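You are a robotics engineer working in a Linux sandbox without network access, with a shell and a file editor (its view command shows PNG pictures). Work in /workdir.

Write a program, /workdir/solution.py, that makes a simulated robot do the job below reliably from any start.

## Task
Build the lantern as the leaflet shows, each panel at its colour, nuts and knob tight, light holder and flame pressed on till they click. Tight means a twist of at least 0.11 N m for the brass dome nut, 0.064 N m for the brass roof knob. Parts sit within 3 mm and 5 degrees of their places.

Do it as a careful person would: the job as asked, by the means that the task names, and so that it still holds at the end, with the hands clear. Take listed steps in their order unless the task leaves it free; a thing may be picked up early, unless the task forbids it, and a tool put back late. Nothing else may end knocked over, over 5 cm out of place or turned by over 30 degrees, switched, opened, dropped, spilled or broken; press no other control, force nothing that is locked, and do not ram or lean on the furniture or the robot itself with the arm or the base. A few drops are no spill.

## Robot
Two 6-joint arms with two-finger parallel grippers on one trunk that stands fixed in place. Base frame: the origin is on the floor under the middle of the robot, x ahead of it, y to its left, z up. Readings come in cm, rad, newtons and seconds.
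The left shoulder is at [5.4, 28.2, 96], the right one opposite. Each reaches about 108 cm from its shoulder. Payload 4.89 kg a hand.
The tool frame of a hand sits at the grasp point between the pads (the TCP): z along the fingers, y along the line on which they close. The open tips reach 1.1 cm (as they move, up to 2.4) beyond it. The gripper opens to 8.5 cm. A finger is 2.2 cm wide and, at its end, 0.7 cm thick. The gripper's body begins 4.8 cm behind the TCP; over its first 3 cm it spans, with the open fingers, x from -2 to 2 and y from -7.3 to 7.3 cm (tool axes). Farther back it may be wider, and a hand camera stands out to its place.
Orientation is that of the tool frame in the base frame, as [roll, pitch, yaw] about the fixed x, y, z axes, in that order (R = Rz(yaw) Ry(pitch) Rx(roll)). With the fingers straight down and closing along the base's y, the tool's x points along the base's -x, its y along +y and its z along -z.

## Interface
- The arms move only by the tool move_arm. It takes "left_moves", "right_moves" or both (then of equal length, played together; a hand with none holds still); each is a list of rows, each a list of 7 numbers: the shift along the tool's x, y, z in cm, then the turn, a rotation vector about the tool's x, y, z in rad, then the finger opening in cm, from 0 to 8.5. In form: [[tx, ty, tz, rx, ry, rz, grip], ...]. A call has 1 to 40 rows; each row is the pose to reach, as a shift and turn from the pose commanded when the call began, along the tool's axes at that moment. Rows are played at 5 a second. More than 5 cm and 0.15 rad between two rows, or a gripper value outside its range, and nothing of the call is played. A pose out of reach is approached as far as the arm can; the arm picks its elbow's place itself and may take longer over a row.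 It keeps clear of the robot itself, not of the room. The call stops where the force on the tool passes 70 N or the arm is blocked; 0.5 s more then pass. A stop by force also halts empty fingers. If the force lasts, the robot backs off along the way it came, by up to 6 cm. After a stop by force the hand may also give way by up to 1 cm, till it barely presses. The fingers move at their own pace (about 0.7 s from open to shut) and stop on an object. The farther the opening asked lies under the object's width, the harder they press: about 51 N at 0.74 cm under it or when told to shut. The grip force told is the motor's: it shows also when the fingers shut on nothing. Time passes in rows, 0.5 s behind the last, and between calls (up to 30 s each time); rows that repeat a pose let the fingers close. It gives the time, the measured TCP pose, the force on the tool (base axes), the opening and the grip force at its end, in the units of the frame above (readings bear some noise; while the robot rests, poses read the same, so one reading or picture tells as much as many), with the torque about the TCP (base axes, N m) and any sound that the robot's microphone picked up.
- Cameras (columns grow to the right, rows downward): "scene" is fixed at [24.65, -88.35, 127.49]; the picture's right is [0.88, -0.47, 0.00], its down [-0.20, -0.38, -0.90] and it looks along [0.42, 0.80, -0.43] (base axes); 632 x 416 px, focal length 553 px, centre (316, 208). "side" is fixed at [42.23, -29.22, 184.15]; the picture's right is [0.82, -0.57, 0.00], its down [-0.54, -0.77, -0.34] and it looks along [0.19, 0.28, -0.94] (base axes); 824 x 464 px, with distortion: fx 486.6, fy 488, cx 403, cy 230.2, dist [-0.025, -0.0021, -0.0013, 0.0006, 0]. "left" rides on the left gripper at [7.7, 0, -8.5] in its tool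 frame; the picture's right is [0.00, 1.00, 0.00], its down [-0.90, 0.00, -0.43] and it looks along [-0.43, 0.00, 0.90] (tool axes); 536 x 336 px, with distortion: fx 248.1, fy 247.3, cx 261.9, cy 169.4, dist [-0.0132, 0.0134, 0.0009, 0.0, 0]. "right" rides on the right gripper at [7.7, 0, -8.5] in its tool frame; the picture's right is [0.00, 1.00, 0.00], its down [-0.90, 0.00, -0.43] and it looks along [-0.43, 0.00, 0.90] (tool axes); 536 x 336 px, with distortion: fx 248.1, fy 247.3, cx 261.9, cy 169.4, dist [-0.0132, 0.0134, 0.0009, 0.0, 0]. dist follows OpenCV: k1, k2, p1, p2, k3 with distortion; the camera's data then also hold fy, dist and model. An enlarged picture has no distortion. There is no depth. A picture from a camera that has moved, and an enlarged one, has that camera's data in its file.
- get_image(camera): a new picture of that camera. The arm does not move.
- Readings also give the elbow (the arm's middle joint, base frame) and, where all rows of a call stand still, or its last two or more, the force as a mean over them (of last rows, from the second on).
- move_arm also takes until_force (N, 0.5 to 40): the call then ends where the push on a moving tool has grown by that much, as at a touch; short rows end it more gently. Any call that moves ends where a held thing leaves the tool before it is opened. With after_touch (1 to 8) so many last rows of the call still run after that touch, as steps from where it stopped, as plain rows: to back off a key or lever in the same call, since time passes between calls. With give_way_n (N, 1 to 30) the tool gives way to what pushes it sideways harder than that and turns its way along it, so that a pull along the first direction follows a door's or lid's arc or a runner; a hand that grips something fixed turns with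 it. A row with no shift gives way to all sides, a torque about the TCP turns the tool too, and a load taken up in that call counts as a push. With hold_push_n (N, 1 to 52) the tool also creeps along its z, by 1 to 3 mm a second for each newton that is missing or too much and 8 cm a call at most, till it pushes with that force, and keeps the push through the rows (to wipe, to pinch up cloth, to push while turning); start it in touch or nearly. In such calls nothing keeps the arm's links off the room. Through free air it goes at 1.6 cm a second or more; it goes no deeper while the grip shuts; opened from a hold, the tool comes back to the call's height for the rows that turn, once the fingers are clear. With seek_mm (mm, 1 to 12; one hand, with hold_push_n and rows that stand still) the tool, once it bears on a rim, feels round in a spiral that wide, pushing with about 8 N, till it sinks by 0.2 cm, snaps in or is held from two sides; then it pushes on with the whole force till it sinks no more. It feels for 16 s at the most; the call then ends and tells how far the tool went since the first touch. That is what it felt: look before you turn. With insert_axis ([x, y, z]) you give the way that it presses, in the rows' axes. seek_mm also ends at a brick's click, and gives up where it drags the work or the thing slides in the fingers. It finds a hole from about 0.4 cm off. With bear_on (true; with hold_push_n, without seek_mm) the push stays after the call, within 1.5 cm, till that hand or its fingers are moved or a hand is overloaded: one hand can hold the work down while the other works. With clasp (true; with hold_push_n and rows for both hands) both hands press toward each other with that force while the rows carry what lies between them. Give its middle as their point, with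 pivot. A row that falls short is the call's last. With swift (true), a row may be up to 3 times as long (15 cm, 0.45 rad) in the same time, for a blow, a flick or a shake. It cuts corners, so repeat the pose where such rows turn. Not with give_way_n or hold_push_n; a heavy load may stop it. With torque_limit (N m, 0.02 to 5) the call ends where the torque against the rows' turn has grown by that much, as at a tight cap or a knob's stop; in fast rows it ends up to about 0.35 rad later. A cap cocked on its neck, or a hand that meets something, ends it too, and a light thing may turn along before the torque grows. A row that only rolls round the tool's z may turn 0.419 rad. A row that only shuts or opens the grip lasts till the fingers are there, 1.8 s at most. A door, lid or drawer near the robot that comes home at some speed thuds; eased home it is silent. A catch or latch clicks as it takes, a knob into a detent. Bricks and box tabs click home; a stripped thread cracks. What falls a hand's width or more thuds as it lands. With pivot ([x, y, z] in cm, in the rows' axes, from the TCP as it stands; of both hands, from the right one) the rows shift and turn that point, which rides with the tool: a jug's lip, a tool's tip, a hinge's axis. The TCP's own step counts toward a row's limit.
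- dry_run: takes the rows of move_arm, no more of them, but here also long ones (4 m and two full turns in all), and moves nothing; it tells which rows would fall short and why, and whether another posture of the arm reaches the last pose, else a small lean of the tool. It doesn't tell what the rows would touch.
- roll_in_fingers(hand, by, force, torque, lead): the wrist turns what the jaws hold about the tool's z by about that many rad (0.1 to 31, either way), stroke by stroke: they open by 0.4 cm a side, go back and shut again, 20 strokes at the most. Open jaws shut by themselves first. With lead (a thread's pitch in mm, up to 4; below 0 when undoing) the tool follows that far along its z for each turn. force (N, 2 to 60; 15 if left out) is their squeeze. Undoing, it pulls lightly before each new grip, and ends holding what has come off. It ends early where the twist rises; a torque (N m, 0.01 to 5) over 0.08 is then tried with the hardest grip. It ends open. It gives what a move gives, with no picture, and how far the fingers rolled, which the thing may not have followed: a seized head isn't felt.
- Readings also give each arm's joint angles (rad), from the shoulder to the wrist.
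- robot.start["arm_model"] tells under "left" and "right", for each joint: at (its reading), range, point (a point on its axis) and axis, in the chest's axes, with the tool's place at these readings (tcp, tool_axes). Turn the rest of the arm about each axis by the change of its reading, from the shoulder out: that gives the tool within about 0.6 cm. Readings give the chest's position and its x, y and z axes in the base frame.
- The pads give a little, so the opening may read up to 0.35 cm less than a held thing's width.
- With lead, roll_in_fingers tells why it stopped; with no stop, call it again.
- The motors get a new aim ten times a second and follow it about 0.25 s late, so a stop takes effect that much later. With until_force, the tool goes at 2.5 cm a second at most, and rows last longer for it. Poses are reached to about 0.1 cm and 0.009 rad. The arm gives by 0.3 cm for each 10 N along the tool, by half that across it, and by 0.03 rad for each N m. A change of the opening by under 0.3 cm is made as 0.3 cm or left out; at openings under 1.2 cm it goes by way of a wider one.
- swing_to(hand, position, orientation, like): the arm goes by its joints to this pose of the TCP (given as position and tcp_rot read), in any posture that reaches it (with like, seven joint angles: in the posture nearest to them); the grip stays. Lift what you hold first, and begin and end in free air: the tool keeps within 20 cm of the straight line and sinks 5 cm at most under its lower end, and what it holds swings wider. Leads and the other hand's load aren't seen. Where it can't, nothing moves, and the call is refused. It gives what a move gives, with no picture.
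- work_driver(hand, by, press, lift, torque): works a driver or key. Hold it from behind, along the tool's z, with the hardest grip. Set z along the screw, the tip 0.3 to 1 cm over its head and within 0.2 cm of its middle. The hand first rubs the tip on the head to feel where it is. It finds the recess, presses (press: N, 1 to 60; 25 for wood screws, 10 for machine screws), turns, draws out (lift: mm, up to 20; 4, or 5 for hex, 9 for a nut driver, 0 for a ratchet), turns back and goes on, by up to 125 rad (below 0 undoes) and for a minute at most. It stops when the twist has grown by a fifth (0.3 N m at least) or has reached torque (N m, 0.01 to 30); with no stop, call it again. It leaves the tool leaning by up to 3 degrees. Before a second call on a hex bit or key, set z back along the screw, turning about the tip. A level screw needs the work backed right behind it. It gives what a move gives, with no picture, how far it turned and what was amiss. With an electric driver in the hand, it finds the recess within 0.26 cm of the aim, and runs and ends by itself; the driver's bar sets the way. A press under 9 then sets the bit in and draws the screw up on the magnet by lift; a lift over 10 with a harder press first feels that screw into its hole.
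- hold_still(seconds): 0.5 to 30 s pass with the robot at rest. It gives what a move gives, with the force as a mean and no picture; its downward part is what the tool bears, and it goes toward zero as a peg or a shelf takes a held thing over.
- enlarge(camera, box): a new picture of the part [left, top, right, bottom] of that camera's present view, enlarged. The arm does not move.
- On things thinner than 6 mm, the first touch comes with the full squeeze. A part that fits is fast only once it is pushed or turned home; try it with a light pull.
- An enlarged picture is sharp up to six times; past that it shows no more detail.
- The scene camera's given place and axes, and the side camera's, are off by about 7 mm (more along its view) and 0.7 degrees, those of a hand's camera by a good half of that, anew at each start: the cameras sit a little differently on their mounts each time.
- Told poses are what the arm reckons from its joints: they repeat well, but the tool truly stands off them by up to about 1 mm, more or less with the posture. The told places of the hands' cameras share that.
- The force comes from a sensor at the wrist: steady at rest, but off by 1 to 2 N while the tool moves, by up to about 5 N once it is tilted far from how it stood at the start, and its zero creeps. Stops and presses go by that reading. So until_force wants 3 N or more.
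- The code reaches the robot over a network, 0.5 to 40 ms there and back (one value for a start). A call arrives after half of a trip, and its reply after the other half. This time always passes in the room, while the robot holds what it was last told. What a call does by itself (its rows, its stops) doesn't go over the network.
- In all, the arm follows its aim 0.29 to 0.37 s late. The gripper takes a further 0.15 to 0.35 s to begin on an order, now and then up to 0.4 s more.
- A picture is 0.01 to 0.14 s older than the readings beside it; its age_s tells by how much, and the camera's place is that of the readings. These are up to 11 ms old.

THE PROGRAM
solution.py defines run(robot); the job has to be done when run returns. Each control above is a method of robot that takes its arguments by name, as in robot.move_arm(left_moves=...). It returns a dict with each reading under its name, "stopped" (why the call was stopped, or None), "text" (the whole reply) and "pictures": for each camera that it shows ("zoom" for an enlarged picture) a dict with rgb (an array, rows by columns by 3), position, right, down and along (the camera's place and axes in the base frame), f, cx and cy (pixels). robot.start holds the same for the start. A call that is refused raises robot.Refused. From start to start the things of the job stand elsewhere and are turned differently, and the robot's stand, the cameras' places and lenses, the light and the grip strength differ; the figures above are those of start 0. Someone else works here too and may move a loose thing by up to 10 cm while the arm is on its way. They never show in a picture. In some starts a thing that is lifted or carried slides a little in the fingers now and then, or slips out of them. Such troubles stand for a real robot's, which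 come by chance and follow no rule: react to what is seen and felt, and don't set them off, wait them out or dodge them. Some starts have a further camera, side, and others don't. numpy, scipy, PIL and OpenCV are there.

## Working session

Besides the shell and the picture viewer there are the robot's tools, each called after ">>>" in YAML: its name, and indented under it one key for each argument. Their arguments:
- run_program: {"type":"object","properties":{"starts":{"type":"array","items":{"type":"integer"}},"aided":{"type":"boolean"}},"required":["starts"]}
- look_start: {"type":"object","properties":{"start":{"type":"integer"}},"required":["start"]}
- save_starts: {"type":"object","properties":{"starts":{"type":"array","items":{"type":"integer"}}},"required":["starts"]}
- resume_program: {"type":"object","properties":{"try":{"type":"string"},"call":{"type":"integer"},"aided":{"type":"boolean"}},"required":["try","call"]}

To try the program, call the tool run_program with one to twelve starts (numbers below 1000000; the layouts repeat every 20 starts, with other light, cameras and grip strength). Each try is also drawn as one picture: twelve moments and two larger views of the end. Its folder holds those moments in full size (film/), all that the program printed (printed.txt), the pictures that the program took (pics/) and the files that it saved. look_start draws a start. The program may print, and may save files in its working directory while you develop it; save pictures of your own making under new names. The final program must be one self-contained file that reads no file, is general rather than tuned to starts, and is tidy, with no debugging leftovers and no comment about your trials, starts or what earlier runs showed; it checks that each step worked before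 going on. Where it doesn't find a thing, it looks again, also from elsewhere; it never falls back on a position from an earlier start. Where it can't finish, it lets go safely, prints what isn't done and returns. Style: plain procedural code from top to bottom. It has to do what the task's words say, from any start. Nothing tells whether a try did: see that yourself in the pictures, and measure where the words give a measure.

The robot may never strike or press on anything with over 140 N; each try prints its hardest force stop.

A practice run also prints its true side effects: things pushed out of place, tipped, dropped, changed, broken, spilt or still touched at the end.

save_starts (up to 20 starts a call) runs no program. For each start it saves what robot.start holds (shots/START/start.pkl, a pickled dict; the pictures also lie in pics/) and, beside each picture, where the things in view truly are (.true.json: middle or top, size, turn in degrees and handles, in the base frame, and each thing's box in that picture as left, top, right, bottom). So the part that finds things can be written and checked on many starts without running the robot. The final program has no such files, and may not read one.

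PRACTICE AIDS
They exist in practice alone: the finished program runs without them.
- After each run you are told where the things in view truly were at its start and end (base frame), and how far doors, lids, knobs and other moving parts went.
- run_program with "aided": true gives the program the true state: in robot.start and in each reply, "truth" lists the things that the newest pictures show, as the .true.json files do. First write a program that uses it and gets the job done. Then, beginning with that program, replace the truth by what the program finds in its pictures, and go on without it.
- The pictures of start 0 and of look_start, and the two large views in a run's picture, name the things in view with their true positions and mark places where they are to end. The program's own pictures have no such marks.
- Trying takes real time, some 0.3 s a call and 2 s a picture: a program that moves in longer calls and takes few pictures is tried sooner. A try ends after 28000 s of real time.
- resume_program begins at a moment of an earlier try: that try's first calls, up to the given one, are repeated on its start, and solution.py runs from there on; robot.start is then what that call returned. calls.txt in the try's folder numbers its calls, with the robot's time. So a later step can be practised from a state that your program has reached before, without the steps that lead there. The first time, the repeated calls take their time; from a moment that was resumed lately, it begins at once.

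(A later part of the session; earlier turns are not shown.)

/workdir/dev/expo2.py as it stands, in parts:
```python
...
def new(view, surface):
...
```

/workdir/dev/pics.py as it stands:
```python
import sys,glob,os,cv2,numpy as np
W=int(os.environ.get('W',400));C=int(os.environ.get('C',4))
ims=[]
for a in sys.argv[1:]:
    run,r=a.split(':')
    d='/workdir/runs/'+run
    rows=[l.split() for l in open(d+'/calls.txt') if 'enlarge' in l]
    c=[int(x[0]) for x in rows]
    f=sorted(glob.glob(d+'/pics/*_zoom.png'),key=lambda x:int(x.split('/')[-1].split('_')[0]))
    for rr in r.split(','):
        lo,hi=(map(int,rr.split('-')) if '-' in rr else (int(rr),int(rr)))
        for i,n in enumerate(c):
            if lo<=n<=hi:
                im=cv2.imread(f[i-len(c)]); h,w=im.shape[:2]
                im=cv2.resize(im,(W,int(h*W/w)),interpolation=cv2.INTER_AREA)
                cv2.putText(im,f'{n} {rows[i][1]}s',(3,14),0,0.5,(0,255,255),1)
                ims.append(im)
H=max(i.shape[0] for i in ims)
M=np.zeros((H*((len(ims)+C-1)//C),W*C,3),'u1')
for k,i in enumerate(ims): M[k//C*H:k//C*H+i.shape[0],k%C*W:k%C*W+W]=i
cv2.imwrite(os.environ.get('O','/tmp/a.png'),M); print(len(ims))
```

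>>> run_program:
  starts: [111,120]

```text
start 111: the program ran to its end; ended at 2690 s after 1207 calls; force stops 0; side effects: none; picture: runs/035_start111/film.png
truly, at the start (base frame, cm): lantern base middle [72.0, -8.7, 81.9], turned -89.0 degrees; grooved corner post middle [58.9, 23.4, 80.6], turned -90.0 degrees; yellow sun panel middle [71.1, 33.4, 80.5], turned -90.0 degrees; grooved corner post middle [58.9, 16.4, 80.6], turned 0.0 degrees; green leaf panel middle [57.5, 33.4, 80.5], turned -90.0 degrees; grooved corner post middle [67.9, 23.4, 80.6], turned 90.0 degrees; blue wave panel middle [77.9, 33.4, 80.5], turned -90.0 degrees; grooved corner post middle [67.9, 16.4, 80.6], turned -90.0 degrees; pink heart panel middle [64.3, 33.4, 80.5], turned -90.0 degrees; battery tea light middle [64.0, -30.8, 76.1], turned -91.0 degrees; lantern top frame middle [75.8, -26.9, 76.1], turned -91.0 degrees; lantern roof middle [74.7, -41.9, 77.0], turned -157.0 degrees; brass dome nut middle [58.6, -19.7, 75.5], turned 59.0 degrees; brass dome nut middle [57.3, -26.7, 75.5], turned -91.0 degrees; brass dome nut middle [57.3, -31.7, 75.5], turned -91.0 degrees; brass dome nut middle [57.2, -36.7, 75.5], turned -91.0 degrees
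truly, at the end (base frame, cm): lantern base middle [71.9, -8.7, 81.9], turned -89.0 degrees; grooved corner post middle [76.9, -13.6, 81.8], turned 91.0 degrees; yellow sun panel middle [66.9, -8.9, 81.7], turned 90.0 degrees; grooved corner post middle [67.0, -13.8, 81.8], turned 1.0 degrees; green leaf panel middle [72.0, -13.7, 81.7], turned -179.0 degrees; grooved corner post middle [76.8, -3.7, 81.8], turned -179.0 degrees; blue wave panel middle [76.8, -8.6, 81.7], turned -89.0 degrees; grooved corner post middle [66.9, -3.8, 81.8], turned -88.0 degrees; pink heart panel middle [71.9, -3.8, 81.7], turned -179.0 degrees; battery tea light middle [71.9, -8.7, 77.9], turned -89.0 degrees; lantern top frame middle [71.8, -8.7, 88.3], turned 1.0 degrees; lantern roof middle [71.8, -8.7, 90.5], turned -178.0 degrees; brass dome nut middle [66.8, -3.8, 89.7], turned -18.0 degrees; brass dome nut middle [77.0, -13.7, 89.7], turned -105.0 degrees; brass dome nut middle [76.8, -3.7, 89.7], turned -73.0 degrees; brass dome nut middle [67.0, -13.8, 89.7], turned -67.0 degrees
Trying again at 306 s, as the fingers did not close on the flame.
Trying again at 357 s, as the fingers did not close on the flame.
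The lantern is built.

start 120: the program ran to its end; ended at 2624 s after 1097 calls; force stops 0; side effects: none; picture: runs/035_start120/film.png
truly, at the start (base frame, cm): lantern base middle [74.2, -12.2, 81.9], turned -93.0 degrees; grooved corner post middle [64.6, 19.3, 80.6], turned -84.0 degrees; yellow sun panel middle [75.8, 30.4, 80.5], turned -84.0 degrees; grooved corner post middle [65.2, 12.3, 80.6], turned 6.0 degrees; green leaf panel middle [62.2, 29.1, 80.5], turned -84.0 degrees; grooved corner post middle [73.5, 20.1, 80.6], turned 96.0 degrees; blue wave panel middle [82.5, 31.1, 80.5], turned -84.0 degrees; grooved corner post middle [74.2, 13.2, 80.6], turned -84.0 degrees; pink heart panel middle [69.0, 29.7, 80.5], turned -84.0 degrees; battery tea light middle [69.5, -37.5, 76.1], turned -92.0 degrees; lantern top frame middle [81.4, -33.8, 76.1], turned -92.0 degrees; lantern roof middle [81.0, -48.3, 77.0], turned -92.0 degrees; brass dome nut middle [61.2, -21.6, 74.9], turned -169.0 degrees; brass dome nut middle [62.9, -33.3, 75.5], turned -92.0 degrees; brass dome nut middle [62.7, -38.3, 75.5], turned -92.0 degrees; brass dome nut middle [67.7, -43.1, 75.5], turned -150.0 degrees
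truly, at the end (base frame, cm): lantern base middle [74.2, -12.0, 81.9], turned -93.0 degrees; grooved corner post middle [78.9, -17.3, 81.8], turned 85.0 degrees; yellow sun panel middle [69.1, -11.9, 81.7], turned -94.0 degrees; grooved corner post middle [69.5, -6.8, 81.8], turned -93.0 degrees; green leaf panel middle [73.9, -17.1, 81.7], turned 177.0 degrees; grooved corner post middle [79.4, -7.3, 81.8], turned 175.0 degrees; blue wave panel middle [79.1, -12.3, 81.7], turned -93.0 degrees; grooved corner post middle [68.9, -16.8, 81.8], turned -3.0 degrees; pink heart panel middle [74.5, -7.1, 81.7], turned -3.0 degrees; battery tea light middle [74.2, -12.0, 77.9], turned -93.0 degrees; lantern top frame middle [74.1, -12.1, 88.3], turned -3.0 degrees; lantern roof middle [74.1, -12.1, 90.5], turned -92.0 degrees; brass dome nut middle [69.5, -6.8, 89.7], turned 142.0 degrees; brass dome nut middle [68.9, -16.7, 89.7], turned -68.0 degrees; brass dome nut middle [79.5, -7.3, 89.7], turned -71.0 degrees; brass dome nut middle [78.9, -17.3, 89.7], turned -135.0 degrees
The lantern is built.
```

```bash
cd /workdir; cat > dev/ends.py <<'E'
import sys,glob
from PIL import Image, ImageDraw
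out,runs=sys.argv[1],sys.argv[2:]
M=Image.new('RGB',(1280,400*((len(runs)+1)//2)))
for i,r in enumerate(runs):
    im=Image.open(sorted(glob.glob(f'runs/{r}/film/11_*.png'))[0]).convert('RGB'); ImageDraw.Draw(im).text((20,20),r,fill=(255,255,0))
    M.paste(im,((i%2)*640,(i//2)*400))
M.save(out)
E
python3 dev/ends.py /tmp/ends_c.png 035_start111 035_start120
```

```text
(no output)
```

View /tmp/ends_c.png

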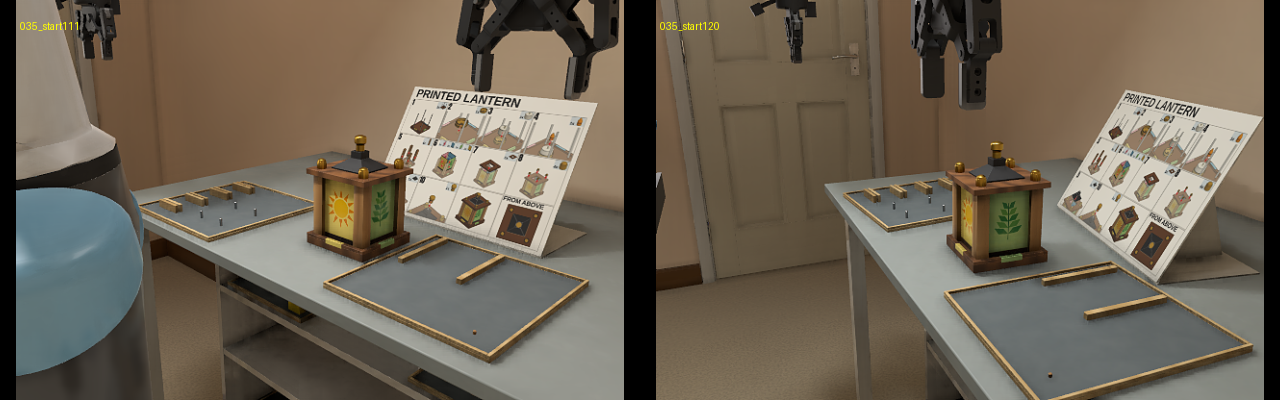

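```bash
cd /workdir; for r in 029 030 031 032 034 035; do echo -n "$r: "; for d in runs/${r}_start*; do echo -n "${d##*start}:$(tail -n1 $d/calls.txt | cut -d' ' -f1) "; done; echo; done; cmp solution.py old/final_c.py && echo same
```

```text
029: 72:1095 73:1138 74:1043 75:1110 76:1139 77:1120 78:1103 79:1178 80:1076 81:1081 82:1119 83:1121 
030: 84: 85: 86: 87: 88: 89: 90: 91: 92: 93: 94: 95: 
031: 100:1292 101:1115 102:1023 103:418 104:563 105:1041 106:3330 107:1216 96:1476 97:1164 98:1314 99:1219 
032: 0:689 1:883 10:711 11:701 12:687 2:668 3:678 4:672 5:644 6:911 8:875 9:739 
034: 108:1625 109:1130 110:1316 111:462 112:1029 113:1494 114:1222 115:1137 116:1141 117:1168 118:1036 119:1422 
035: 111:1207 120:1097 
same
tail: cannot open 'runs/030_start84/calls.txt' for reading: No such file or directory
tail: cannot open 'runs/030_start85/calls.txt' for reading: No such file or directory
tail: cannot open 'runs/030_start86/calls.txt' for reading: No such file or directory
tail: cannot open 'runs/030_start87/calls.txt' for reading: No such file or directory
tail: cannot open 'runs/030_start88/calls.txt' for reading: No such file or directory
tail: cannot open 'runs/030_start89/calls.txt' for reading: No such file or directory
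tail: cannot open 'runs/030_start90/calls.txt' for reading: No such file or directory
tail: cannot open 'runs/030_start91/calls.txt' for reading: No such file or directory
tail: cannot open 'runs/030_start92/calls.txt' for reading: No such file or directory
tail: cannot open 'runs/030_start93/calls.txt' for reading: No such file or directory
tail: cannot open 'runs/030_start94/calls.txt' for reading: No such file or directory
tail: cannot open 'runs/030_start95/calls.txt' for reading: No such file or directory
```

>>> run_program:
  starts: [121,122,123,124,125,126,127,128,129]

```text
start 121: the program ran to its end; ended at 3490 s after 1560 calls; force stops 0; side effects: none; picture: runs/036_start121/film.png
truly, at the start (base frame, cm): lantern base middle [86.2, -17.1, 81.9], turned -100.0 degrees; grooved corner post middle [75.6, 11.5, 80.6], turned -90.0 degrees; yellow sun panel middle [87.8, 21.5, 80.5], turned -90.0 degrees; grooved corner post middle [75.6, 4.5, 80.6], turned 0.0 degrees; green leaf panel middle [74.2, 21.5, 80.5], turned -90.0 degrees; grooved corner post middle [84.6, 11.5, 80.6], turned 90.0 degrees; blue wave panel middle [94.6, 21.5, 80.5], turned -90.0 degrees; grooved corner post middle [84.6, 4.5, 80.6], turned -90.0 degrees; pink heart panel middle [81.0, 21.5, 80.5], turned -90.0 degrees; battery tea light middle [77.6, -42.8, 76.1], turned -37.0 degrees; lantern top frame middle [91.2, -37.6, 76.1], turned -95.0 degrees; lantern roof middle [90.0, -52.1, 77.0], turned -95.0 degrees; brass dome nut middle [73.2, -31.1, 75.5], turned -95.0 degrees; brass dome nut middle [72.8, -36.1, 75.5], turned -95.0 degrees; brass dome nut middle [70.7, -42.1, 75.5], turned 9.0 degrees; brass dome nut middle [72.0, -46.1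, 75.5], turned -95.0 degrees
truly, at the end (base frame, cm): lantern base middle [80.9, -17.2, 81.9], turned -102.0 degrees; grooved corner post middle [84.8, -23.1, 81.8], turned 77.0 degrees; yellow sun panel middle [75.9, -16.2, 81.7], turned -102.0 degrees; grooved corner post middle [77.0, -11.2, 81.8], turned -102.0 degrees; green leaf panel middle [79.9, -22.1, 81.7], turned 168.0 degrees; grooved corner post middle [74.9, -21.0, 81.8], turned 79.0 degrees; blue wave panel middle [85.8, -18.2, 81.7], turned -102.0 degrees; grooved corner post middle [86.8, -13.3, 81.8], turned 166.0 degrees; pink heart panel middle [81.8, -12.3, 81.7], turned -12.0 degrees; battery tea light middle [80.8, -17.2, 77.9], turned -32.0 degrees; lantern top frame middle [80.9, -17.2, 88.3], turned -102.0 degrees; lantern roof middle [80.9, -17.2, 90.5], turned -101.0 degrees; brass dome nut middle [77.0, -11.2, 89.7], turned -114.0 degrees; brass dome nut middle [86.8, -13.3, 89.7], turned -130.0 degrees; brass dome nut middle [84.7, -23.1, 89.7], turned -8.0 degrees; brass dome nut middle [75.0, -21.0, 89.7], turned -73.0 degrees
Trying again at 474 s, as the post slipped out of the fingers.
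Trying again at 1413 s, as the yellow does not go in.
Trying again at 1826 s, as the green does not go down to its place.
Trying again at 1997 s, as the frame slipped out of the fingers.
Trying again at 2110 s, as the nut slipped out of the fingers.
Trying again at 3135 s, as the knob slipped out of the fingers.
Trying again at 3187 s, as the knob slipped out of the fingers.
The lantern is built.

start 122: the program ran to its end; ended at 2477 s after 1030 calls; force stops 0; side effects: none; picture: runs/036_start122/film.png
truly, at the start (base frame, cm): lantern base middle [76.2, -16.1, 81.9], turned -88.0 degrees; grooved corner post middle [64.5, 15.2, 80.6], turned -96.0 degrees; yellow sun panel middle [77.6, 23.9, 80.5], turned -96.0 degrees; grooved corner post middle [63.8, 8.2, 80.6], turned -6.0 degrees; green leaf panel middle [64.1, 25.2, 80.5], turned -96.0 degrees; grooved corner post middle [73.4, 14.3, 80.6], turned 84.0 degrees; blue wave panel middle [84.4, 23.2, 80.5], turned -96.0 degrees; grooved corner post middle [72.8, 7.3, 80.6], turned -96.0 degrees; pink heart panel middle [70.9, 24.6, 80.5], turned -96.0 degrees; battery tea light middle [69.2, -41.2, 76.1], turned -86.0 degrees; lantern top frame middle [80.6, -36.3, 76.1], turned -86.0 degrees; lantern roof middle [84.1, -50.9, 77.0], turned -111.0 degrees; brass dome nut middle [61.8, -32.7, 75.5], turned -86.0 degrees; brass dome nut middle [59.8, -39.4, 75.5], turned 94.0 degrees; brass dome nut middle [64.3, -40.9, 75.5], turned -114.0 degrees; brass dome nut middle [67.5, -45.9, 75.5], turned 99.0 degrees
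truly, at the end (base frame, cm): lantern base middle [76.0, -16.4, 81.9], turned -90.0 degrees; grooved corner post middle [81.1, -21.5, 81.8], turned 91.0 degrees; yellow sun panel middle [71.0, -16.5, 81.7], turned -90.0 degrees; grooved corner post middle [71.0, -21.4, 81.8], turned -1.0 degrees; green leaf panel middle [76.0, -21.5, 81.7], turned -180.0 degrees; grooved corner post middle [81.0, -11.5, 81.8], turned -178.0 degrees; blue wave panel middle [81.0, -16.4, 81.7], turned -90.0 degrees; grooved corner post middle [71.0, -11.5, 81.8], turned -89.0 degrees; pink heart panel middle [76.1, -11.4, 81.7], turned -180.0 degrees; battery tea light middle [76.0, -16.5, 77.9], turned -104.0 degrees; lantern top frame middle [76.1, -16.5, 88.3], turned 1.0 degrees; lantern roof middle [76.1, -16.6, 90.5], turned -89.0 degrees; brass dome nut middle [81.1, -21.4, 89.7], turned 117.0 degrees; brass dome nut middle [71.1, -21.5, 89.7], turned 117.0 degrees; brass dome nut middle [81.0, -11.4, 89.7], turned -95.0 degrees; brass dome nut middle [71.0, -11.5, 89.7], turned 115.0 degrees
The lantern is built.

start 123: the program ran to its end; ended at 2548 s after 1078 calls; force stops 0; side effects: none; picture: runs/036_start123/film.png
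truly, at the start (base frame, cm): lantern base middle [70.8, -22.2, 81.9], turned -75.0 degrees; grooved corner post middle [60.7, 8.6, 80.6], turned -94.0 degrees; yellow sun panel middle [73.7, 17.6, 80.5], turned -94.0 degrees; grooved corner post middle [60.2, 1.6, 80.6], turned -4.0 degrees; green leaf panel middle [60.1, 18.7, 80.5], turned -94.0 degrees; grooved corner post middle [69.7, 7.9, 80.6], turned 86.0 degrees; blue wave panel middle [80.5, 17.1, 80.5], turned -94.0 degrees; grooved corner post middle [69.2, 0.9, 80.6], turned -94.0 degrees; pink heart panel middle [66.9, 18.1, 80.5], turned -94.0 degrees; battery tea light middle [64.6, -47.0, 76.1], turned -88.0 degrees; lantern top frame middle [76.2, -42.5, 76.1], turned -88.0 degrees; lantern roof middle [76.8, -57.0, 77.0], turned -88.0 degrees; brass dome nut middle [58.9, -39.2, 75.5], turned 133.0 degrees; brass dome nut middle [57.8, -43.2, 75.5], turned -88.0 degrees; brass dome nut middle [58.0, -48.2, 75.5], turned -88.0 degrees; brass dome nut middle [58.2, -53.2, 75.5], turned -88.0 degrees
truly, at the end (base frame, cm): lantern base middle [70.9, -21.8, 81.9], turned -74.0 degrees; grooved corner post middle [77.1, -25.2, 81.8], turned 104.0 degrees; yellow sun panel middle [66.1, -23.1, 81.7], turned 106.0 degrees; grooved corner post middle [67.5, -28.0, 81.8], turned 14.0 degrees; green leaf panel middle [72.3, -26.6, 81.7], turned -163.0 degrees; grooved corner post middle [74.3, -15.7, 81.8], turned -161.0 degrees; blue wave panel middle [75.8, -20.4, 81.7], turned 106.0 degrees; grooved corner post middle [64.7, -18.3, 81.8], turned -74.0 degrees; pink heart panel middle [69.6, -17.0, 81.7], turned -165.0 degrees; battery tea light middle [71.0, -21.8, 77.9], turned -59.0 degrees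; lantern top frame middle [71.0, -21.8, 88.3], turned -74.0 degrees; lantern roof middle [71.0, -21.8, 90.5], turned -73.0 degrees; brass dome nut middle [77.1, -25.2, 89.7], turned -12.0 degrees; brass dome nut middle [64.7, -18.4, 89.7], turned -69.0 degrees; brass dome nut middle [67.5, -28.0, 89.7], turned -53.0 degrees; brass dome nut middle [74.4, -15.6, 89.7], turned -66.0 degrees
Trying again at 1529 s, as the lantern has been moved.
The lantern is built.

start 124: the program ran to its end; ended at 2979 s after 1276 calls; force stops 0; side effects: none; picture: runs/036_start124/film.png
truly, at the start (base frame, cm): lantern base middle [71.9, -16.5, 81.9], turned -93.0 degrees; grooved corner post middle [61.5, 13.6, 80.6], turned -89.0 degrees; yellow sun panel middle [73.5, 23.8, 80.5], turned -89.0 degrees; grooved corner post middle [61.6, 6.6, 80.6], turned 1.0 degrees; green leaf panel middle [59.9, 23.5, 80.5], turned -89.0 degrees; grooved corner post middle [70.5, 13.8, 80.6], turned 91.0 degrees; blue wave panel middle [80.3, 24.0, 80.5], turned -89.0 degrees; grooved corner post middle [70.6, 6.8, 80.6], turned -89.0 degrees; pink heart panel middle [66.7, 23.7, 80.5], turned -89.0 degrees; battery tea light middle [64.8, -40.8, 76.1], turned -86.0 degrees; lantern top frame middle [76.3, -35.9, 76.1], turned -86.0 degrees; lantern roof middle [77.3, -50.4, 77.0], turned -86.0 degrees; brass dome nut middle [59.0, -30.0, 75.5], turned 20.0 degrees; brass dome nut middle [58.2, -39.8, 75.5], turned 27.0 degrees; brass dome nut middle [57.9, -44.4, 75.5], turned -173.0 degrees; brass dome nut middle [61.4, -49.4, 75.5], turned -40.0 degrees
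truly, at the end (base frame, cm): lantern base middle [72.0, -16.7, 81.9], turned -95.0 degrees; grooved corner post middle [76.6, -22.1, 81.8], turned 85.0 degrees; yellow sun panel middle [67.1, -16.3, 81.7], turned 85.0 degrees; grooved corner post middle [66.7, -21.2, 81.8], turned -5.0 degrees; green leaf panel middle [71.7, -21.7, 81.7], turned 175.0 degrees; grooved corner post middle [77.5, -12.1, 81.8], turned 175.0 degrees; blue wave panel middle [77.1, -17.1, 81.7], turned -95.0 degrees; grooved corner post middle [67.5, -11.3, 81.8], turned -4.0 degrees; pink heart panel middle [72.5, -11.8, 81.7], turned 175.0 degrees; battery tea light middle [72.1, -16.7, 77.9], turned -80.0 degrees; lantern top frame middle [72.1, -16.7, 88.3], turned -5.0 degrees; lantern roof middle [72.0, -16.7, 90.5], turned -95.0 degrees; brass dome nut middle [76.6, -22.1, 89.7], turned -28.0 degrees; brass dome nut middle [66.6, -21.2, 89.7], turned -91.0 degrees; brass dome nut middle [77.4, -12.1, 89.7], turned -60.0 degrees; brass dome nut middle [67.5, -11.3, 89.7], turned -25.0 degrees
Trying again at 564 s, as the post slipped out of the fingers.
Trying again at 644 s, as the post slipped out of the fingers.
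Trying again at 1052 s, as the yellow slipped out of the fingers.
Trying again at 1161 s, as the yellow slipped out of the fingers.
The lantern is built.

start 125: the program ran to its end; ended at 2578 s after 1102 calls; force stops 0; side effects: none; picture: runs/036_start125/film.png
truly, at the start (base frame, cm): lantern base middle [75.3, -20.9, 81.9], turned -86.0 degrees; grooved corner post middle [63.4, 7.5, 80.6], turned -89.0 degrees; yellow sun panel middle [75.4, 17.8, 80.5], turned -89.0 degrees; grooved corner post middle [63.5, 0.5, 80.6], turned 1.0 degrees; green leaf panel middle [61.8, 17.5, 80.5], turned -89.0 degrees; grooved corner post middle [72.4, 7.7, 80.6], turned 91.0 degrees; blue wave panel middle [82.2, 17.9, 80.5], turned -89.0 degrees; grooved corner post middle [72.5, 0.7, 80.6], turned -89.0 degrees; pink heart panel middle [68.6, 17.6, 80.5], turned -89.0 degrees; battery tea light middle [71.3, -44.9, 76.1], turned -91.0 degrees; lantern top frame middle [83.1, -41.1, 76.1], turned -91.0 degrees; lantern roof middle [87.5, -53.8, 77.0], turned 87.0 degrees; brass dome nut middle [63.6, -37.0, 75.5], turned -173.0 degrees; brass dome nut middle [64.6, -40.8, 75.5], turned -91.0 degrees; brass dome nut middle [66.5, -49.9, 75.5], turned 58.0 degrees; brass dome nut middle [61.8, -52.0, 75.5], turned 13.0 degrees
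truly, at the end (base frame, cm): lantern base middle [75.2, -21.0, 81.9], turned -86.0 degrees; grooved corner post middle [80.6, -25.5, 81.8], turned 93.0 degrees; yellow sun panel middle [70.2, -21.3, 81.7], turned -85.0 degrees; grooved corner post middle [69.8, -16.4, 81.8], turned -85.0 degrees; green leaf panel middle [75.6, -25.9, 81.7], turned -175.0 degrees; grooved corner post middle [79.8, -15.6, 81.8], turned -175.0 degrees; blue wave panel middle [80.2, -20.6, 81.7], turned -86.0 degrees; grooved corner post middle [70.6, -26.3, 81.8], turned 2.0 degrees; pink heart panel middle [74.8, -16.0, 81.7], turned -176.0 degrees; battery tea light middle [75.3, -21.0, 77.9], turned -73.0 degrees; lantern top frame middle [75.2, -21.0, 88.3], turned 5.0 degrees; lantern roof middle [75.2, -21.0, 90.5], turned -174.0 degrees; brass dome nut middle [80.6, -25.5, 89.7], turned 173.0 degrees; brass dome nut middle [70.6, -26.3, 89.7], turned -72.0 degrees; brass dome nut middle [69.8, -16.4, 89.7], turned 73.0 degrees; brass dome nut middle [79.8, -15.6, 89.7], turned 92.0 degrees
The lantern is built.

start 126: the program ran to its end; ended at 3758 s after 1878 calls; force stops 0; side effects: ln knob on the floor; picture: runs/036_start126/film.png
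truly, at the start (base frame, cm): lantern base middle [81.0, -12.6, 81.9], turned -90.0 degrees; grooved corner post middle [68.8, 18.6, 80.6], turned -90.0 degrees; yellow sun panel middle [81.1, 28.6, 80.5], turned -90.0 degrees; grooved corner post middle [68.8, 11.6, 80.6], turned 0.0 degrees; green leaf panel middle [67.5, 28.6, 80.5], turned -90.0 degrees; grooved corner post middle [77.8, 18.6, 80.6], turned 90.0 degrees; blue wave panel middle [87.9, 28.5, 80.5], turned -90.0 degrees; grooved corner post middle [77.8, 11.6, 80.6], turned -90.0 degrees; pink heart panel middle [74.3, 28.6, 80.5], turned -90.0 degrees; battery tea light middle [74.8, -37.5, 76.1], turned -90.0 degrees; lantern top frame middle [89.5, -30.2, 76.0], turned 86.0 degrees; lantern roof middle [88.8, -45.1, 77.0], turned -13.0 degrees; brass dome nut middle [68.1, -28.5, 75.5], turned -90.0 degrees; brass dome nut middle [65.9, -32.8, 75.5], turned -134.0 degrees; brass dome nut middle [68.1, -38.5, 75.5], turned -90.0 degrees; brass dome nut middle [68.1, -43.5, 75.5], turned -90.0 degrees
truly, at the end (base frame, cm): lantern base middle [79.4, -12.8, 81.9], turned -90.0 degrees; grooved corner post middle [84.4, -17.9, 81.8], turned 90.0 degrees; yellow sun panel middle [74.5, -12.8, 81.7], turned -91.0 degrees; grooved corner post middle [74.4, -17.8, 81.8], turned -1.0 degrees; green leaf panel middle [79.5, -17.8, 81.7], turned -1.0 degrees; grooved corner post middle [84.5, -7.8, 81.8], turned 180.0 degrees; blue wave panel middle [84.4, -12.9, 81.7], turned -90.0 degrees; grooved corner post middle [74.5, -7.8, 81.8], turned -88.0 degrees; pink heart panel middle [79.6, -7.9, 81.7], turned -1.0 degrees; battery tea light middle [79.4, -12.8, 77.9], turned -45.0 degrees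; lantern top frame middle [79.4, -12.8, 88.3], turned -180.0 degrees; lantern roof middle [79.3, -12.9, 90.9], turned -1.0 degrees; brass dome nut middle [84.4, -17.8, 89.7], turned -108.0 degrees; brass dome nut middle [74.5, -7.8, 89.7], turned 83.0 degrees; brass dome nut middle [84.5, -7.8, 89.7], turned 145.0 degrees; brass dome nut middle [74.4, -17.8, 89.7], turned -71.0 degrees
Trying again at 1204 s, as the green slipped out of the fingers.
Trying again at 2577 s, as the knob does not go tight.
Trying again at 3147 s, as the knob is not to be found.
Stopped: the knob is not to be found. Not done: knob.

start 127: the program ran to its end; ended at 2838 s after 1177 calls; force stops 0; side effects: none; picture: runs/036_start127/film.png
truly, at the start (base frame, cm): lantern base middle [79.8, -15.6, 81.9], turned -86.0 degrees; grooved corner post middle [71.4, 14.7, 80.6], turned -92.0 degrees; yellow sun panel middle [83.9, 24.4, 80.5], turned -92.0 degrees; grooved corner post middle [71.2, 7.7, 80.6], turned -2.0 degrees; green leaf panel middle [70.3, 24.8, 80.5], turned -92.0 degrees; grooved corner post middle [80.4, 14.5, 80.6], turned 88.0 degrees; blue wave panel middle [90.7, 24.2, 80.5], turned -92.0 degrees; grooved corner post middle [80.2, 7.5, 80.6], turned -92.0 degrees; pink heart panel middle [77.1, 24.6, 80.5], turned -92.0 degrees; battery tea light middle [74.0, -44.2, 76.1], turned 117.0 degrees; lantern top frame middle [87.2, -36.8, 76.1], turned -96.0 degrees; lantern roof middle [85.7, -51.2, 77.0], turned -96.0 degrees; brass dome nut middle [71.0, -30.0, 75.5], turned -149.0 degrees; brass dome nut middle [68.8, -34.9, 75.5], turned -96.0 degrees; brass dome nut middle [68.3, -39.9, 75.5], turned -96.0 degrees; brass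 dome nut middle [65.8, -46.1, 75.5], turned 141.0 degrees
truly, at the end (base frame, cm): lantern base middle [79.9, -15.4, 81.9], turned -85.0 degrees; grooved corner post middle [85.3, -19.9, 81.8], turned 95.0 degrees; yellow sun panel middle [74.9, -16.0, 81.7], turned -84.0 degrees; grooved corner post middle [75.4, -20.9, 81.8], turned 5.0 degrees; green leaf panel middle [80.4, -20.4, 81.7], turned -174.0 degrees; grooved corner post middle [84.4, -10.0, 81.8], turned -175.0 degrees; blue wave panel middle [84.9, -15.0, 81.7], turned 96.0 degrees; grooved corner post middle [74.4, -11.0, 81.8], turned -85.0 degrees; pink heart panel middle [79.5, -10.5, 81.7], turned 6.0 degrees; battery tea light middle [79.9, -15.5, 77.9], turned 138.0 degrees; lantern top frame middle [79.9, -15.4, 88.3], turned 6.0 degrees; lantern roof middle [79.9, -15.4, 90.5], turned -83.0 degrees; brass dome nut middle [74.4, -10.9, 89.7], turned -147.0 degrees; brass dome nut middle [84.4, -10.0, 89.7], turned -79.0 degrees; brass dome nut middle [75.4, -20.9, 89.7], turned -69.0 degrees; brass dome nut middle [85.3, -19.9, 89.7], turned 155.0 degrees
Trying again at 1345 s, as the frame slipped out of the fingers.
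Trying again at 2153 s, as the nut slipped out of the fingers.
Trying again at 2251 s, as the nut slipped out of the fingers.
The lantern is built.

start 128: the program ran to its end; ended at 2902 s after 1303 calls; force stops 0; side effects: none; picture: runs/036_start128/film.png
truly, at the start (base frame, cm): lantern base middle [82.6, -5.0, 81.9], turned -90.0 degrees; grooved corner post middle [67.8, 25.2, 80.6], turned -90.0 degrees; yellow sun panel middle [80.1, 35.1, 80.5], turned -90.0 degrees; grooved corner post middle [67.8, 18.2, 80.6], turned 0.0 degrees; green leaf panel middle [66.5, 35.2, 80.5], turned -90.0 degrees; grooved corner post middle [76.8, 25.1, 80.6], turned 90.0 degrees; blue wave panel middle [86.9, 35.1, 80.5], turned -90.0 degrees; grooved corner post middle [76.8, 18.1, 80.6], turned -90.0 degrees; pink heart panel middle [73.3, 35.2, 80.5], turned -90.0 degrees; battery tea light middle [75.6, -29.2, 76.1], turned -3.0 degrees; lantern top frame middle [86.5, -27.3, 76.1], turned -95.0 degrees; lantern roof middle [85.2, -41.8, 77.0], turned -95.0 degrees; brass dome nut middle [67.7, -18.7, 75.5], turned 70.0 degrees; brass dome nut middle [67.0, -25.7, 75.5], turned 26.0 degrees; brass dome nut middle [69.5, -29.9, 75.5], turned -142.0 degrees; brass dome nut middle [68.4, -37.8, 75.5], turned -160.0 degrees
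truly, at the end (base frame, cm): lantern base middle [75.8, -5.0, 81.9], turned -94.0 degrees; grooved corner post middle [70.4, -9.6, 81.8], turned -4.0 degrees; yellow sun panel middle [70.8, -4.6, 81.7], turned 86.0 degrees; grooved corner post middle [71.2, 0.4, 81.8], turned -93.0 degrees; green leaf panel middle [75.4, -9.9, 81.7], turned 176.0 degrees; grooved corner post middle [81.1, -0.4, 81.8], turned 177.0 degrees; blue wave panel middle [80.8, -5.3, 81.7], turned -94.0 degrees; grooved corner post middle [80.4, -10.3, 81.8], turned 83.0 degrees; pink heart panel middle [76.1, 0.1, 81.7], turned 175.0 degrees; battery tea light middle [75.8, -4.9, 77.9], turned -6.0 degrees; lantern top frame middle [75.8, -5.0, 88.3], turned -4.0 degrees; lantern roof middle [75.8, -5.0, 90.5], turned -92.0 degrees; brass dome nut middle [80.4, -10.3, 89.7], turned 23.0 degrees; brass dome nut middle [70.4, -9.6, 89.7], turned 47.0 degrees; brass dome nut middle [81.1, -0.4, 89.7], turned -127.0 degrees; brass dome nut middle [71.2, 0.4, 89.7], turned -142.0 degrees
Trying again at 1460 s, as the green does not go in.
The lantern is built.

start 129: the program ran to its end; ended at 3217 s after 1414 calls; force stops 0; side effects: none; picture: runs/036_start129/film.png
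truly, at the start (base frame, cm): lantern base middle [75.9, -3.2, 81.9], turned -79.0 degrees; grooved corner post middle [66.7, 27.6, 80.6], turned -89.0 degrees; yellow sun panel middle [78.7, 37.8, 80.5], turned -89.0 degrees; grooved corner post middle [66.8, 20.6, 80.6], turned 1.0 degrees; green leaf panel middle [65.1, 37.6, 80.5], turned -89.0 degrees; grooved corner post middle [75.7, 27.8, 80.6], turned 91.0 degrees; blue wave panel middle [85.5, 38.0, 80.5], turned -89.0 degrees; grooved corner post middle [75.8, 20.8, 80.6], turned -89.0 degrees; pink heart panel middle [71.9, 37.7, 80.5], turned -89.0 degrees; battery tea light middle [67.9, -26.0, 76.1], turned -37.0 degrees; lantern top frame middle [81.6, -23.5, 76.1], turned -90.0 degrees; lantern roof middle [79.3, -36.7, 77.0], turned -93.0 degrees; brass dome nut middle [63.1, -18.5, 75.5], turned -90.0 degrees; brass dome nut middle [63.1, -23.5, 75.5], turned -90.0 degrees; brass dome nut middle [63.1, -28.5, 75.5], turned -90.0 degrees; brass dome nut middle [60.6, -33.2, 75.5], turned -111.0 degrees
truly, at the end (base frame, cm): lantern base middle [75.0, -3.3, 81.9], turned -81.0 degrees; grooved corner post middle [80.7, -7.4, 81.8], turned 100.0 degrees; yellow sun panel middle [70.2, -4.1, 81.7], turned 99.0 degrees; grooved corner post middle [70.9, -9.0, 81.8], turned 9.0 degrees; green leaf panel middle [75.9, -8.2, 81.7], turned -171.0 degrees; grooved corner post middle [79.2, 2.4, 81.8], turned -171.0 degrees; blue wave panel middle [80.0, -2.4, 81.7], turned -81.0 degrees; grooved corner post middle [69.3, 0.9, 81.8], turned -80.0 degrees; pink heart panel middle [74.3, 1.7, 81.7], turned -171.0 degrees; battery tea light middle [75.0, -3.3, 77.9], turned -30.0 degrees; lantern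 top frame middle [75.0, -3.3, 88.3], turned 9.0 degrees; lantern roof middle [75.0, -3.3, 90.5], turned -80.0 degrees; brass dome nut middle [69.3, 0.9, 89.7], turned 121.0 degrees; brass dome nut middle [80.8, -7.4, 89.7], turned -105.0 degrees; brass dome nut middle [79.2, 2.4, 89.7], turned -76.0 degrees; brass dome nut middle [70.9, -9.0, 89.7], turned -18.0 degrees
Trying again at 106 s, as the holder slipped out of the fingers.
Trying again at 368 s, as the flame is no longer where it was seen.
Trying again at 1012 s, as the blue slipped out of the fingers.
Trying again at 1187 s, as the blue does not go down to its place.
Trying again at 2051 s, as the nut slipped out of the fingers.
Trying again at 2101 s, as the fingers did not close on the nut.
The lantern is built.
```

```bash
cd /workdir; cmp solution.py runs/036_start121/solution.py && echo same; python3 dev/ends.py /tmp/ends_d.png 036_start{121,122,123,124,125,127,128,129}; awk '$2>2330 && $2<2600 {printf "%s:%s:%s ",$1,$2,substr($4,1,4)}' runs/036_start126/calls.txt; echo; r=$(awk '$2>2380 && $2<2600 && $4=="enlarge" {print $1}' runs/036_start126/calls.txt | tail -n 20 | sed -n '1p;$p' | paste -sd-); W=380 C=4 O=/tmp/k126.png python3 dev/pics.py 036_start126:$r; grep -c "slipped" runs/035_start120/printed.txt runs/036_start*/printed.txt
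```

```text
same
1055:2379.6:roll 1056:2380.7:move 1057:2381.7:move 1058:2396.8:roll 1059:2397.8:move 1060:2400.5:move 1061:2400.5:enla 1062:2405.3:move 1063:2406.6:move 1064:2406.6:enla 1065:2408.1:move 1066:2408.1:enla 1067:2412.9:move 1068:2414.2:move 1069:2414.2:enla 1070:2417.1:move 1071:2417.2:enla 1072:2422.0:move 1073:2422.0:enla 1074:2425.3:move 1075:2425.3:enla 1076:2425.7:enla 1077:2427.0:move 1078:2428.4:move 1079:2428.4:enla 1080:2429.5:move 1081:2430.6:move 1082:2433.0:move 1083:2434.9:move 1084:2436.9:move 1085:2436.9:enla 1086:2440.7:move 1087:2442.7:move 1088:2445.0:move 1089:2445.0:enla 1090:2445.0:enla 1091:2446.1:move 1092:2446.2:enla 1093:2447.3:move 1094:2449.7:move 1095:2451.2:move 1096:2452.2:move 1097:2453.2:move 1098:2454.3:move 1099:2455.3:move 1100:2456.4:move 1101:2457.4:move 1102:2458.5:move 1103:2460.7:move 1104:2461.7:move 1105:2463.2:move 1106:2464.9:move 1107:2465.9:move 1108:2468.8:move 1109:2468.8:enla 1110:2473.6:move 1111:2474.9:move 1112:2474.9:enla 1113:2476.0:move 1114:2476.0:enla 1115:2480.9:move 1116:2482.1:move 1117:2482.2:enla 1118:2485.0:move 1119:2485.1:enla 1120:2488.5:move 1121:2488.6:enla 1122:2491.8:move 1123:2491.9:enla 1124:2492.4:enla 1125:2493.4:move 1126:2495.1:move 1127:2496.9:move 1128:2497.0:enla 1129:2498.1:move 1130:2500.3:move 1131:2502.0:move 1132:2504.0:move 1133:2504.0:enla 1134:2510.6:move 1135:2510.7:enla 1136:2511.7:move 1137:2511.8:enla 1138:2512.9:move 1139:2516.0:move 1140:2517.7:move 1141:2518.7:move 1142:2520.6:move 1143:2527.0:move 1144:2528.1:move 1145:2528.1:enla 1146:2531.3:move 1147:2531.4:enla 1148:2531.9:enla 1149:2533.1:move 1150:2535.0:move 1151:2535.0:enla 1152:2537.5:move 1153:2539.1:move 1154:2541.2:move 1155:2541.2:enla 1156:2544.3:move 1157:2546.6:move 1158:2548.8:move 1159:2548.8:enla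 1160:2548.9:enla 1161:2550.0:move 1162:2550.0:enla 1163:2551.1:move 1164:2553.6:move 1165:2554.6:move 1166:2556.7:move 1167:2577.2:roll 1168:2578.8:move 1169:2579.9:move 1170:2581.5:move 1171:2582.5:move 1172:2585.0:move 1173:2585.0:enla 1174:2589.9:move 1175:2591.1:move 1176:2591.2:enla 1177:2592.2:move 1178:2592.3:enla 1179:2597.1:move 1180:2598.4:move 1181:2598.4:enla 1182:2599.5:move 1183:2599.5:enla 
20
runs/035_start120/printed.txt:0
runs/036_start121/printed.txt:5
runs/036_start122/printed.txt:0
runs/036_start123/printed.txt:0
runs/036_start124/printed.txt:4
runs/036_start125/printed.txt:0
runs/036_start126/printed.txt:1
runs/036_start127/printed.txt:3
runs/036_start128/printed.txt:0
runs/036_start129/printed.txt:3
```

View /tmp/ends_d.png

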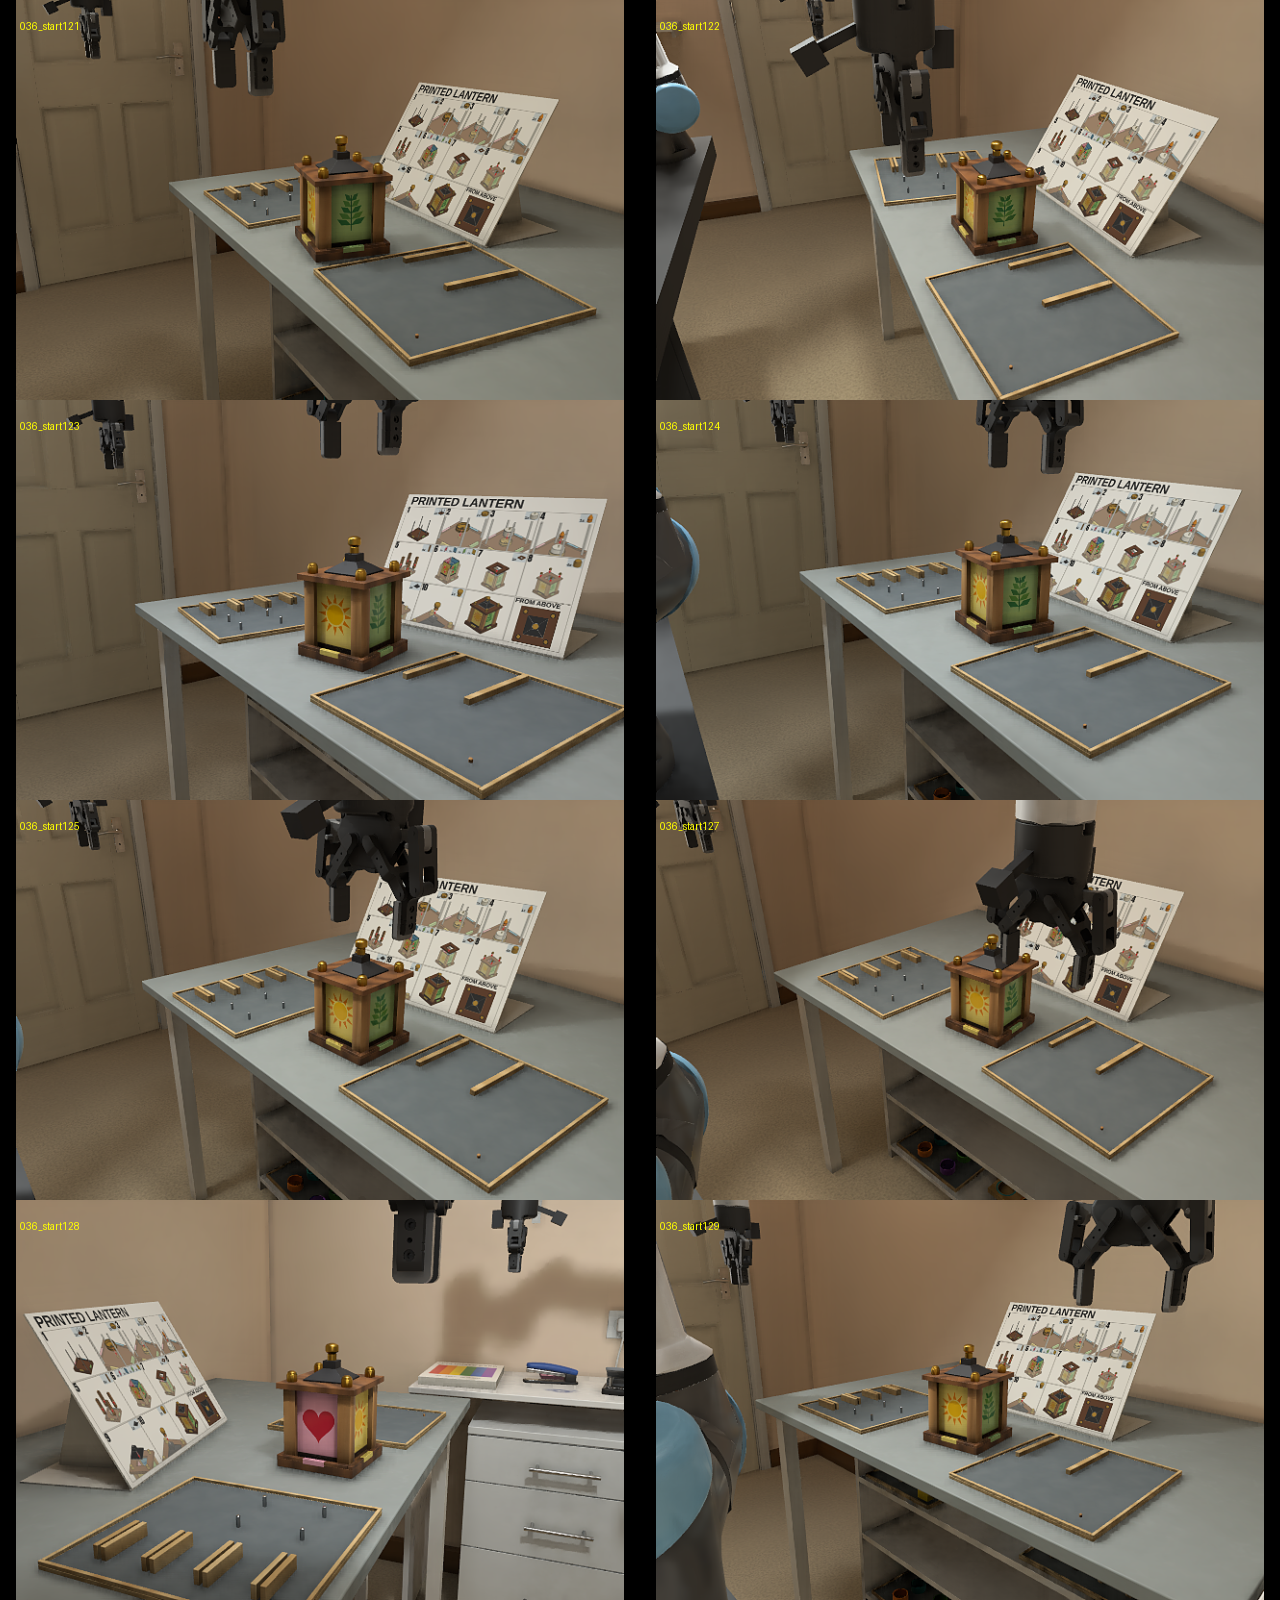

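View /tmp/k126.png

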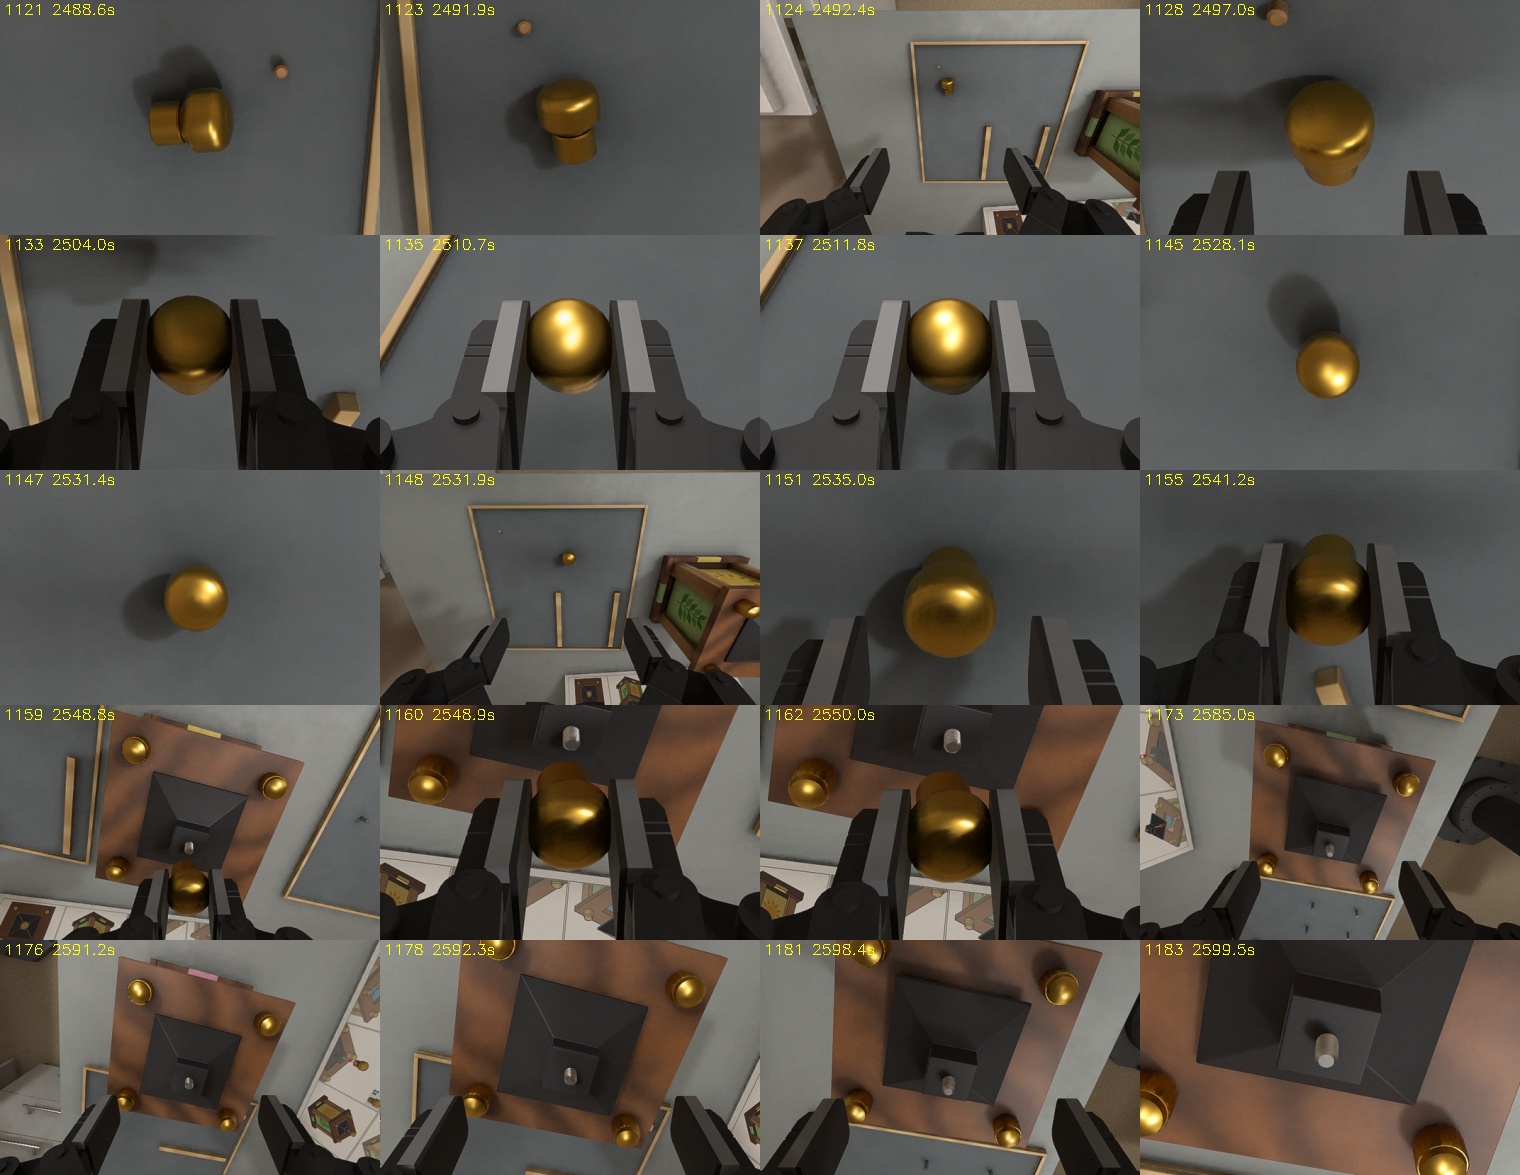

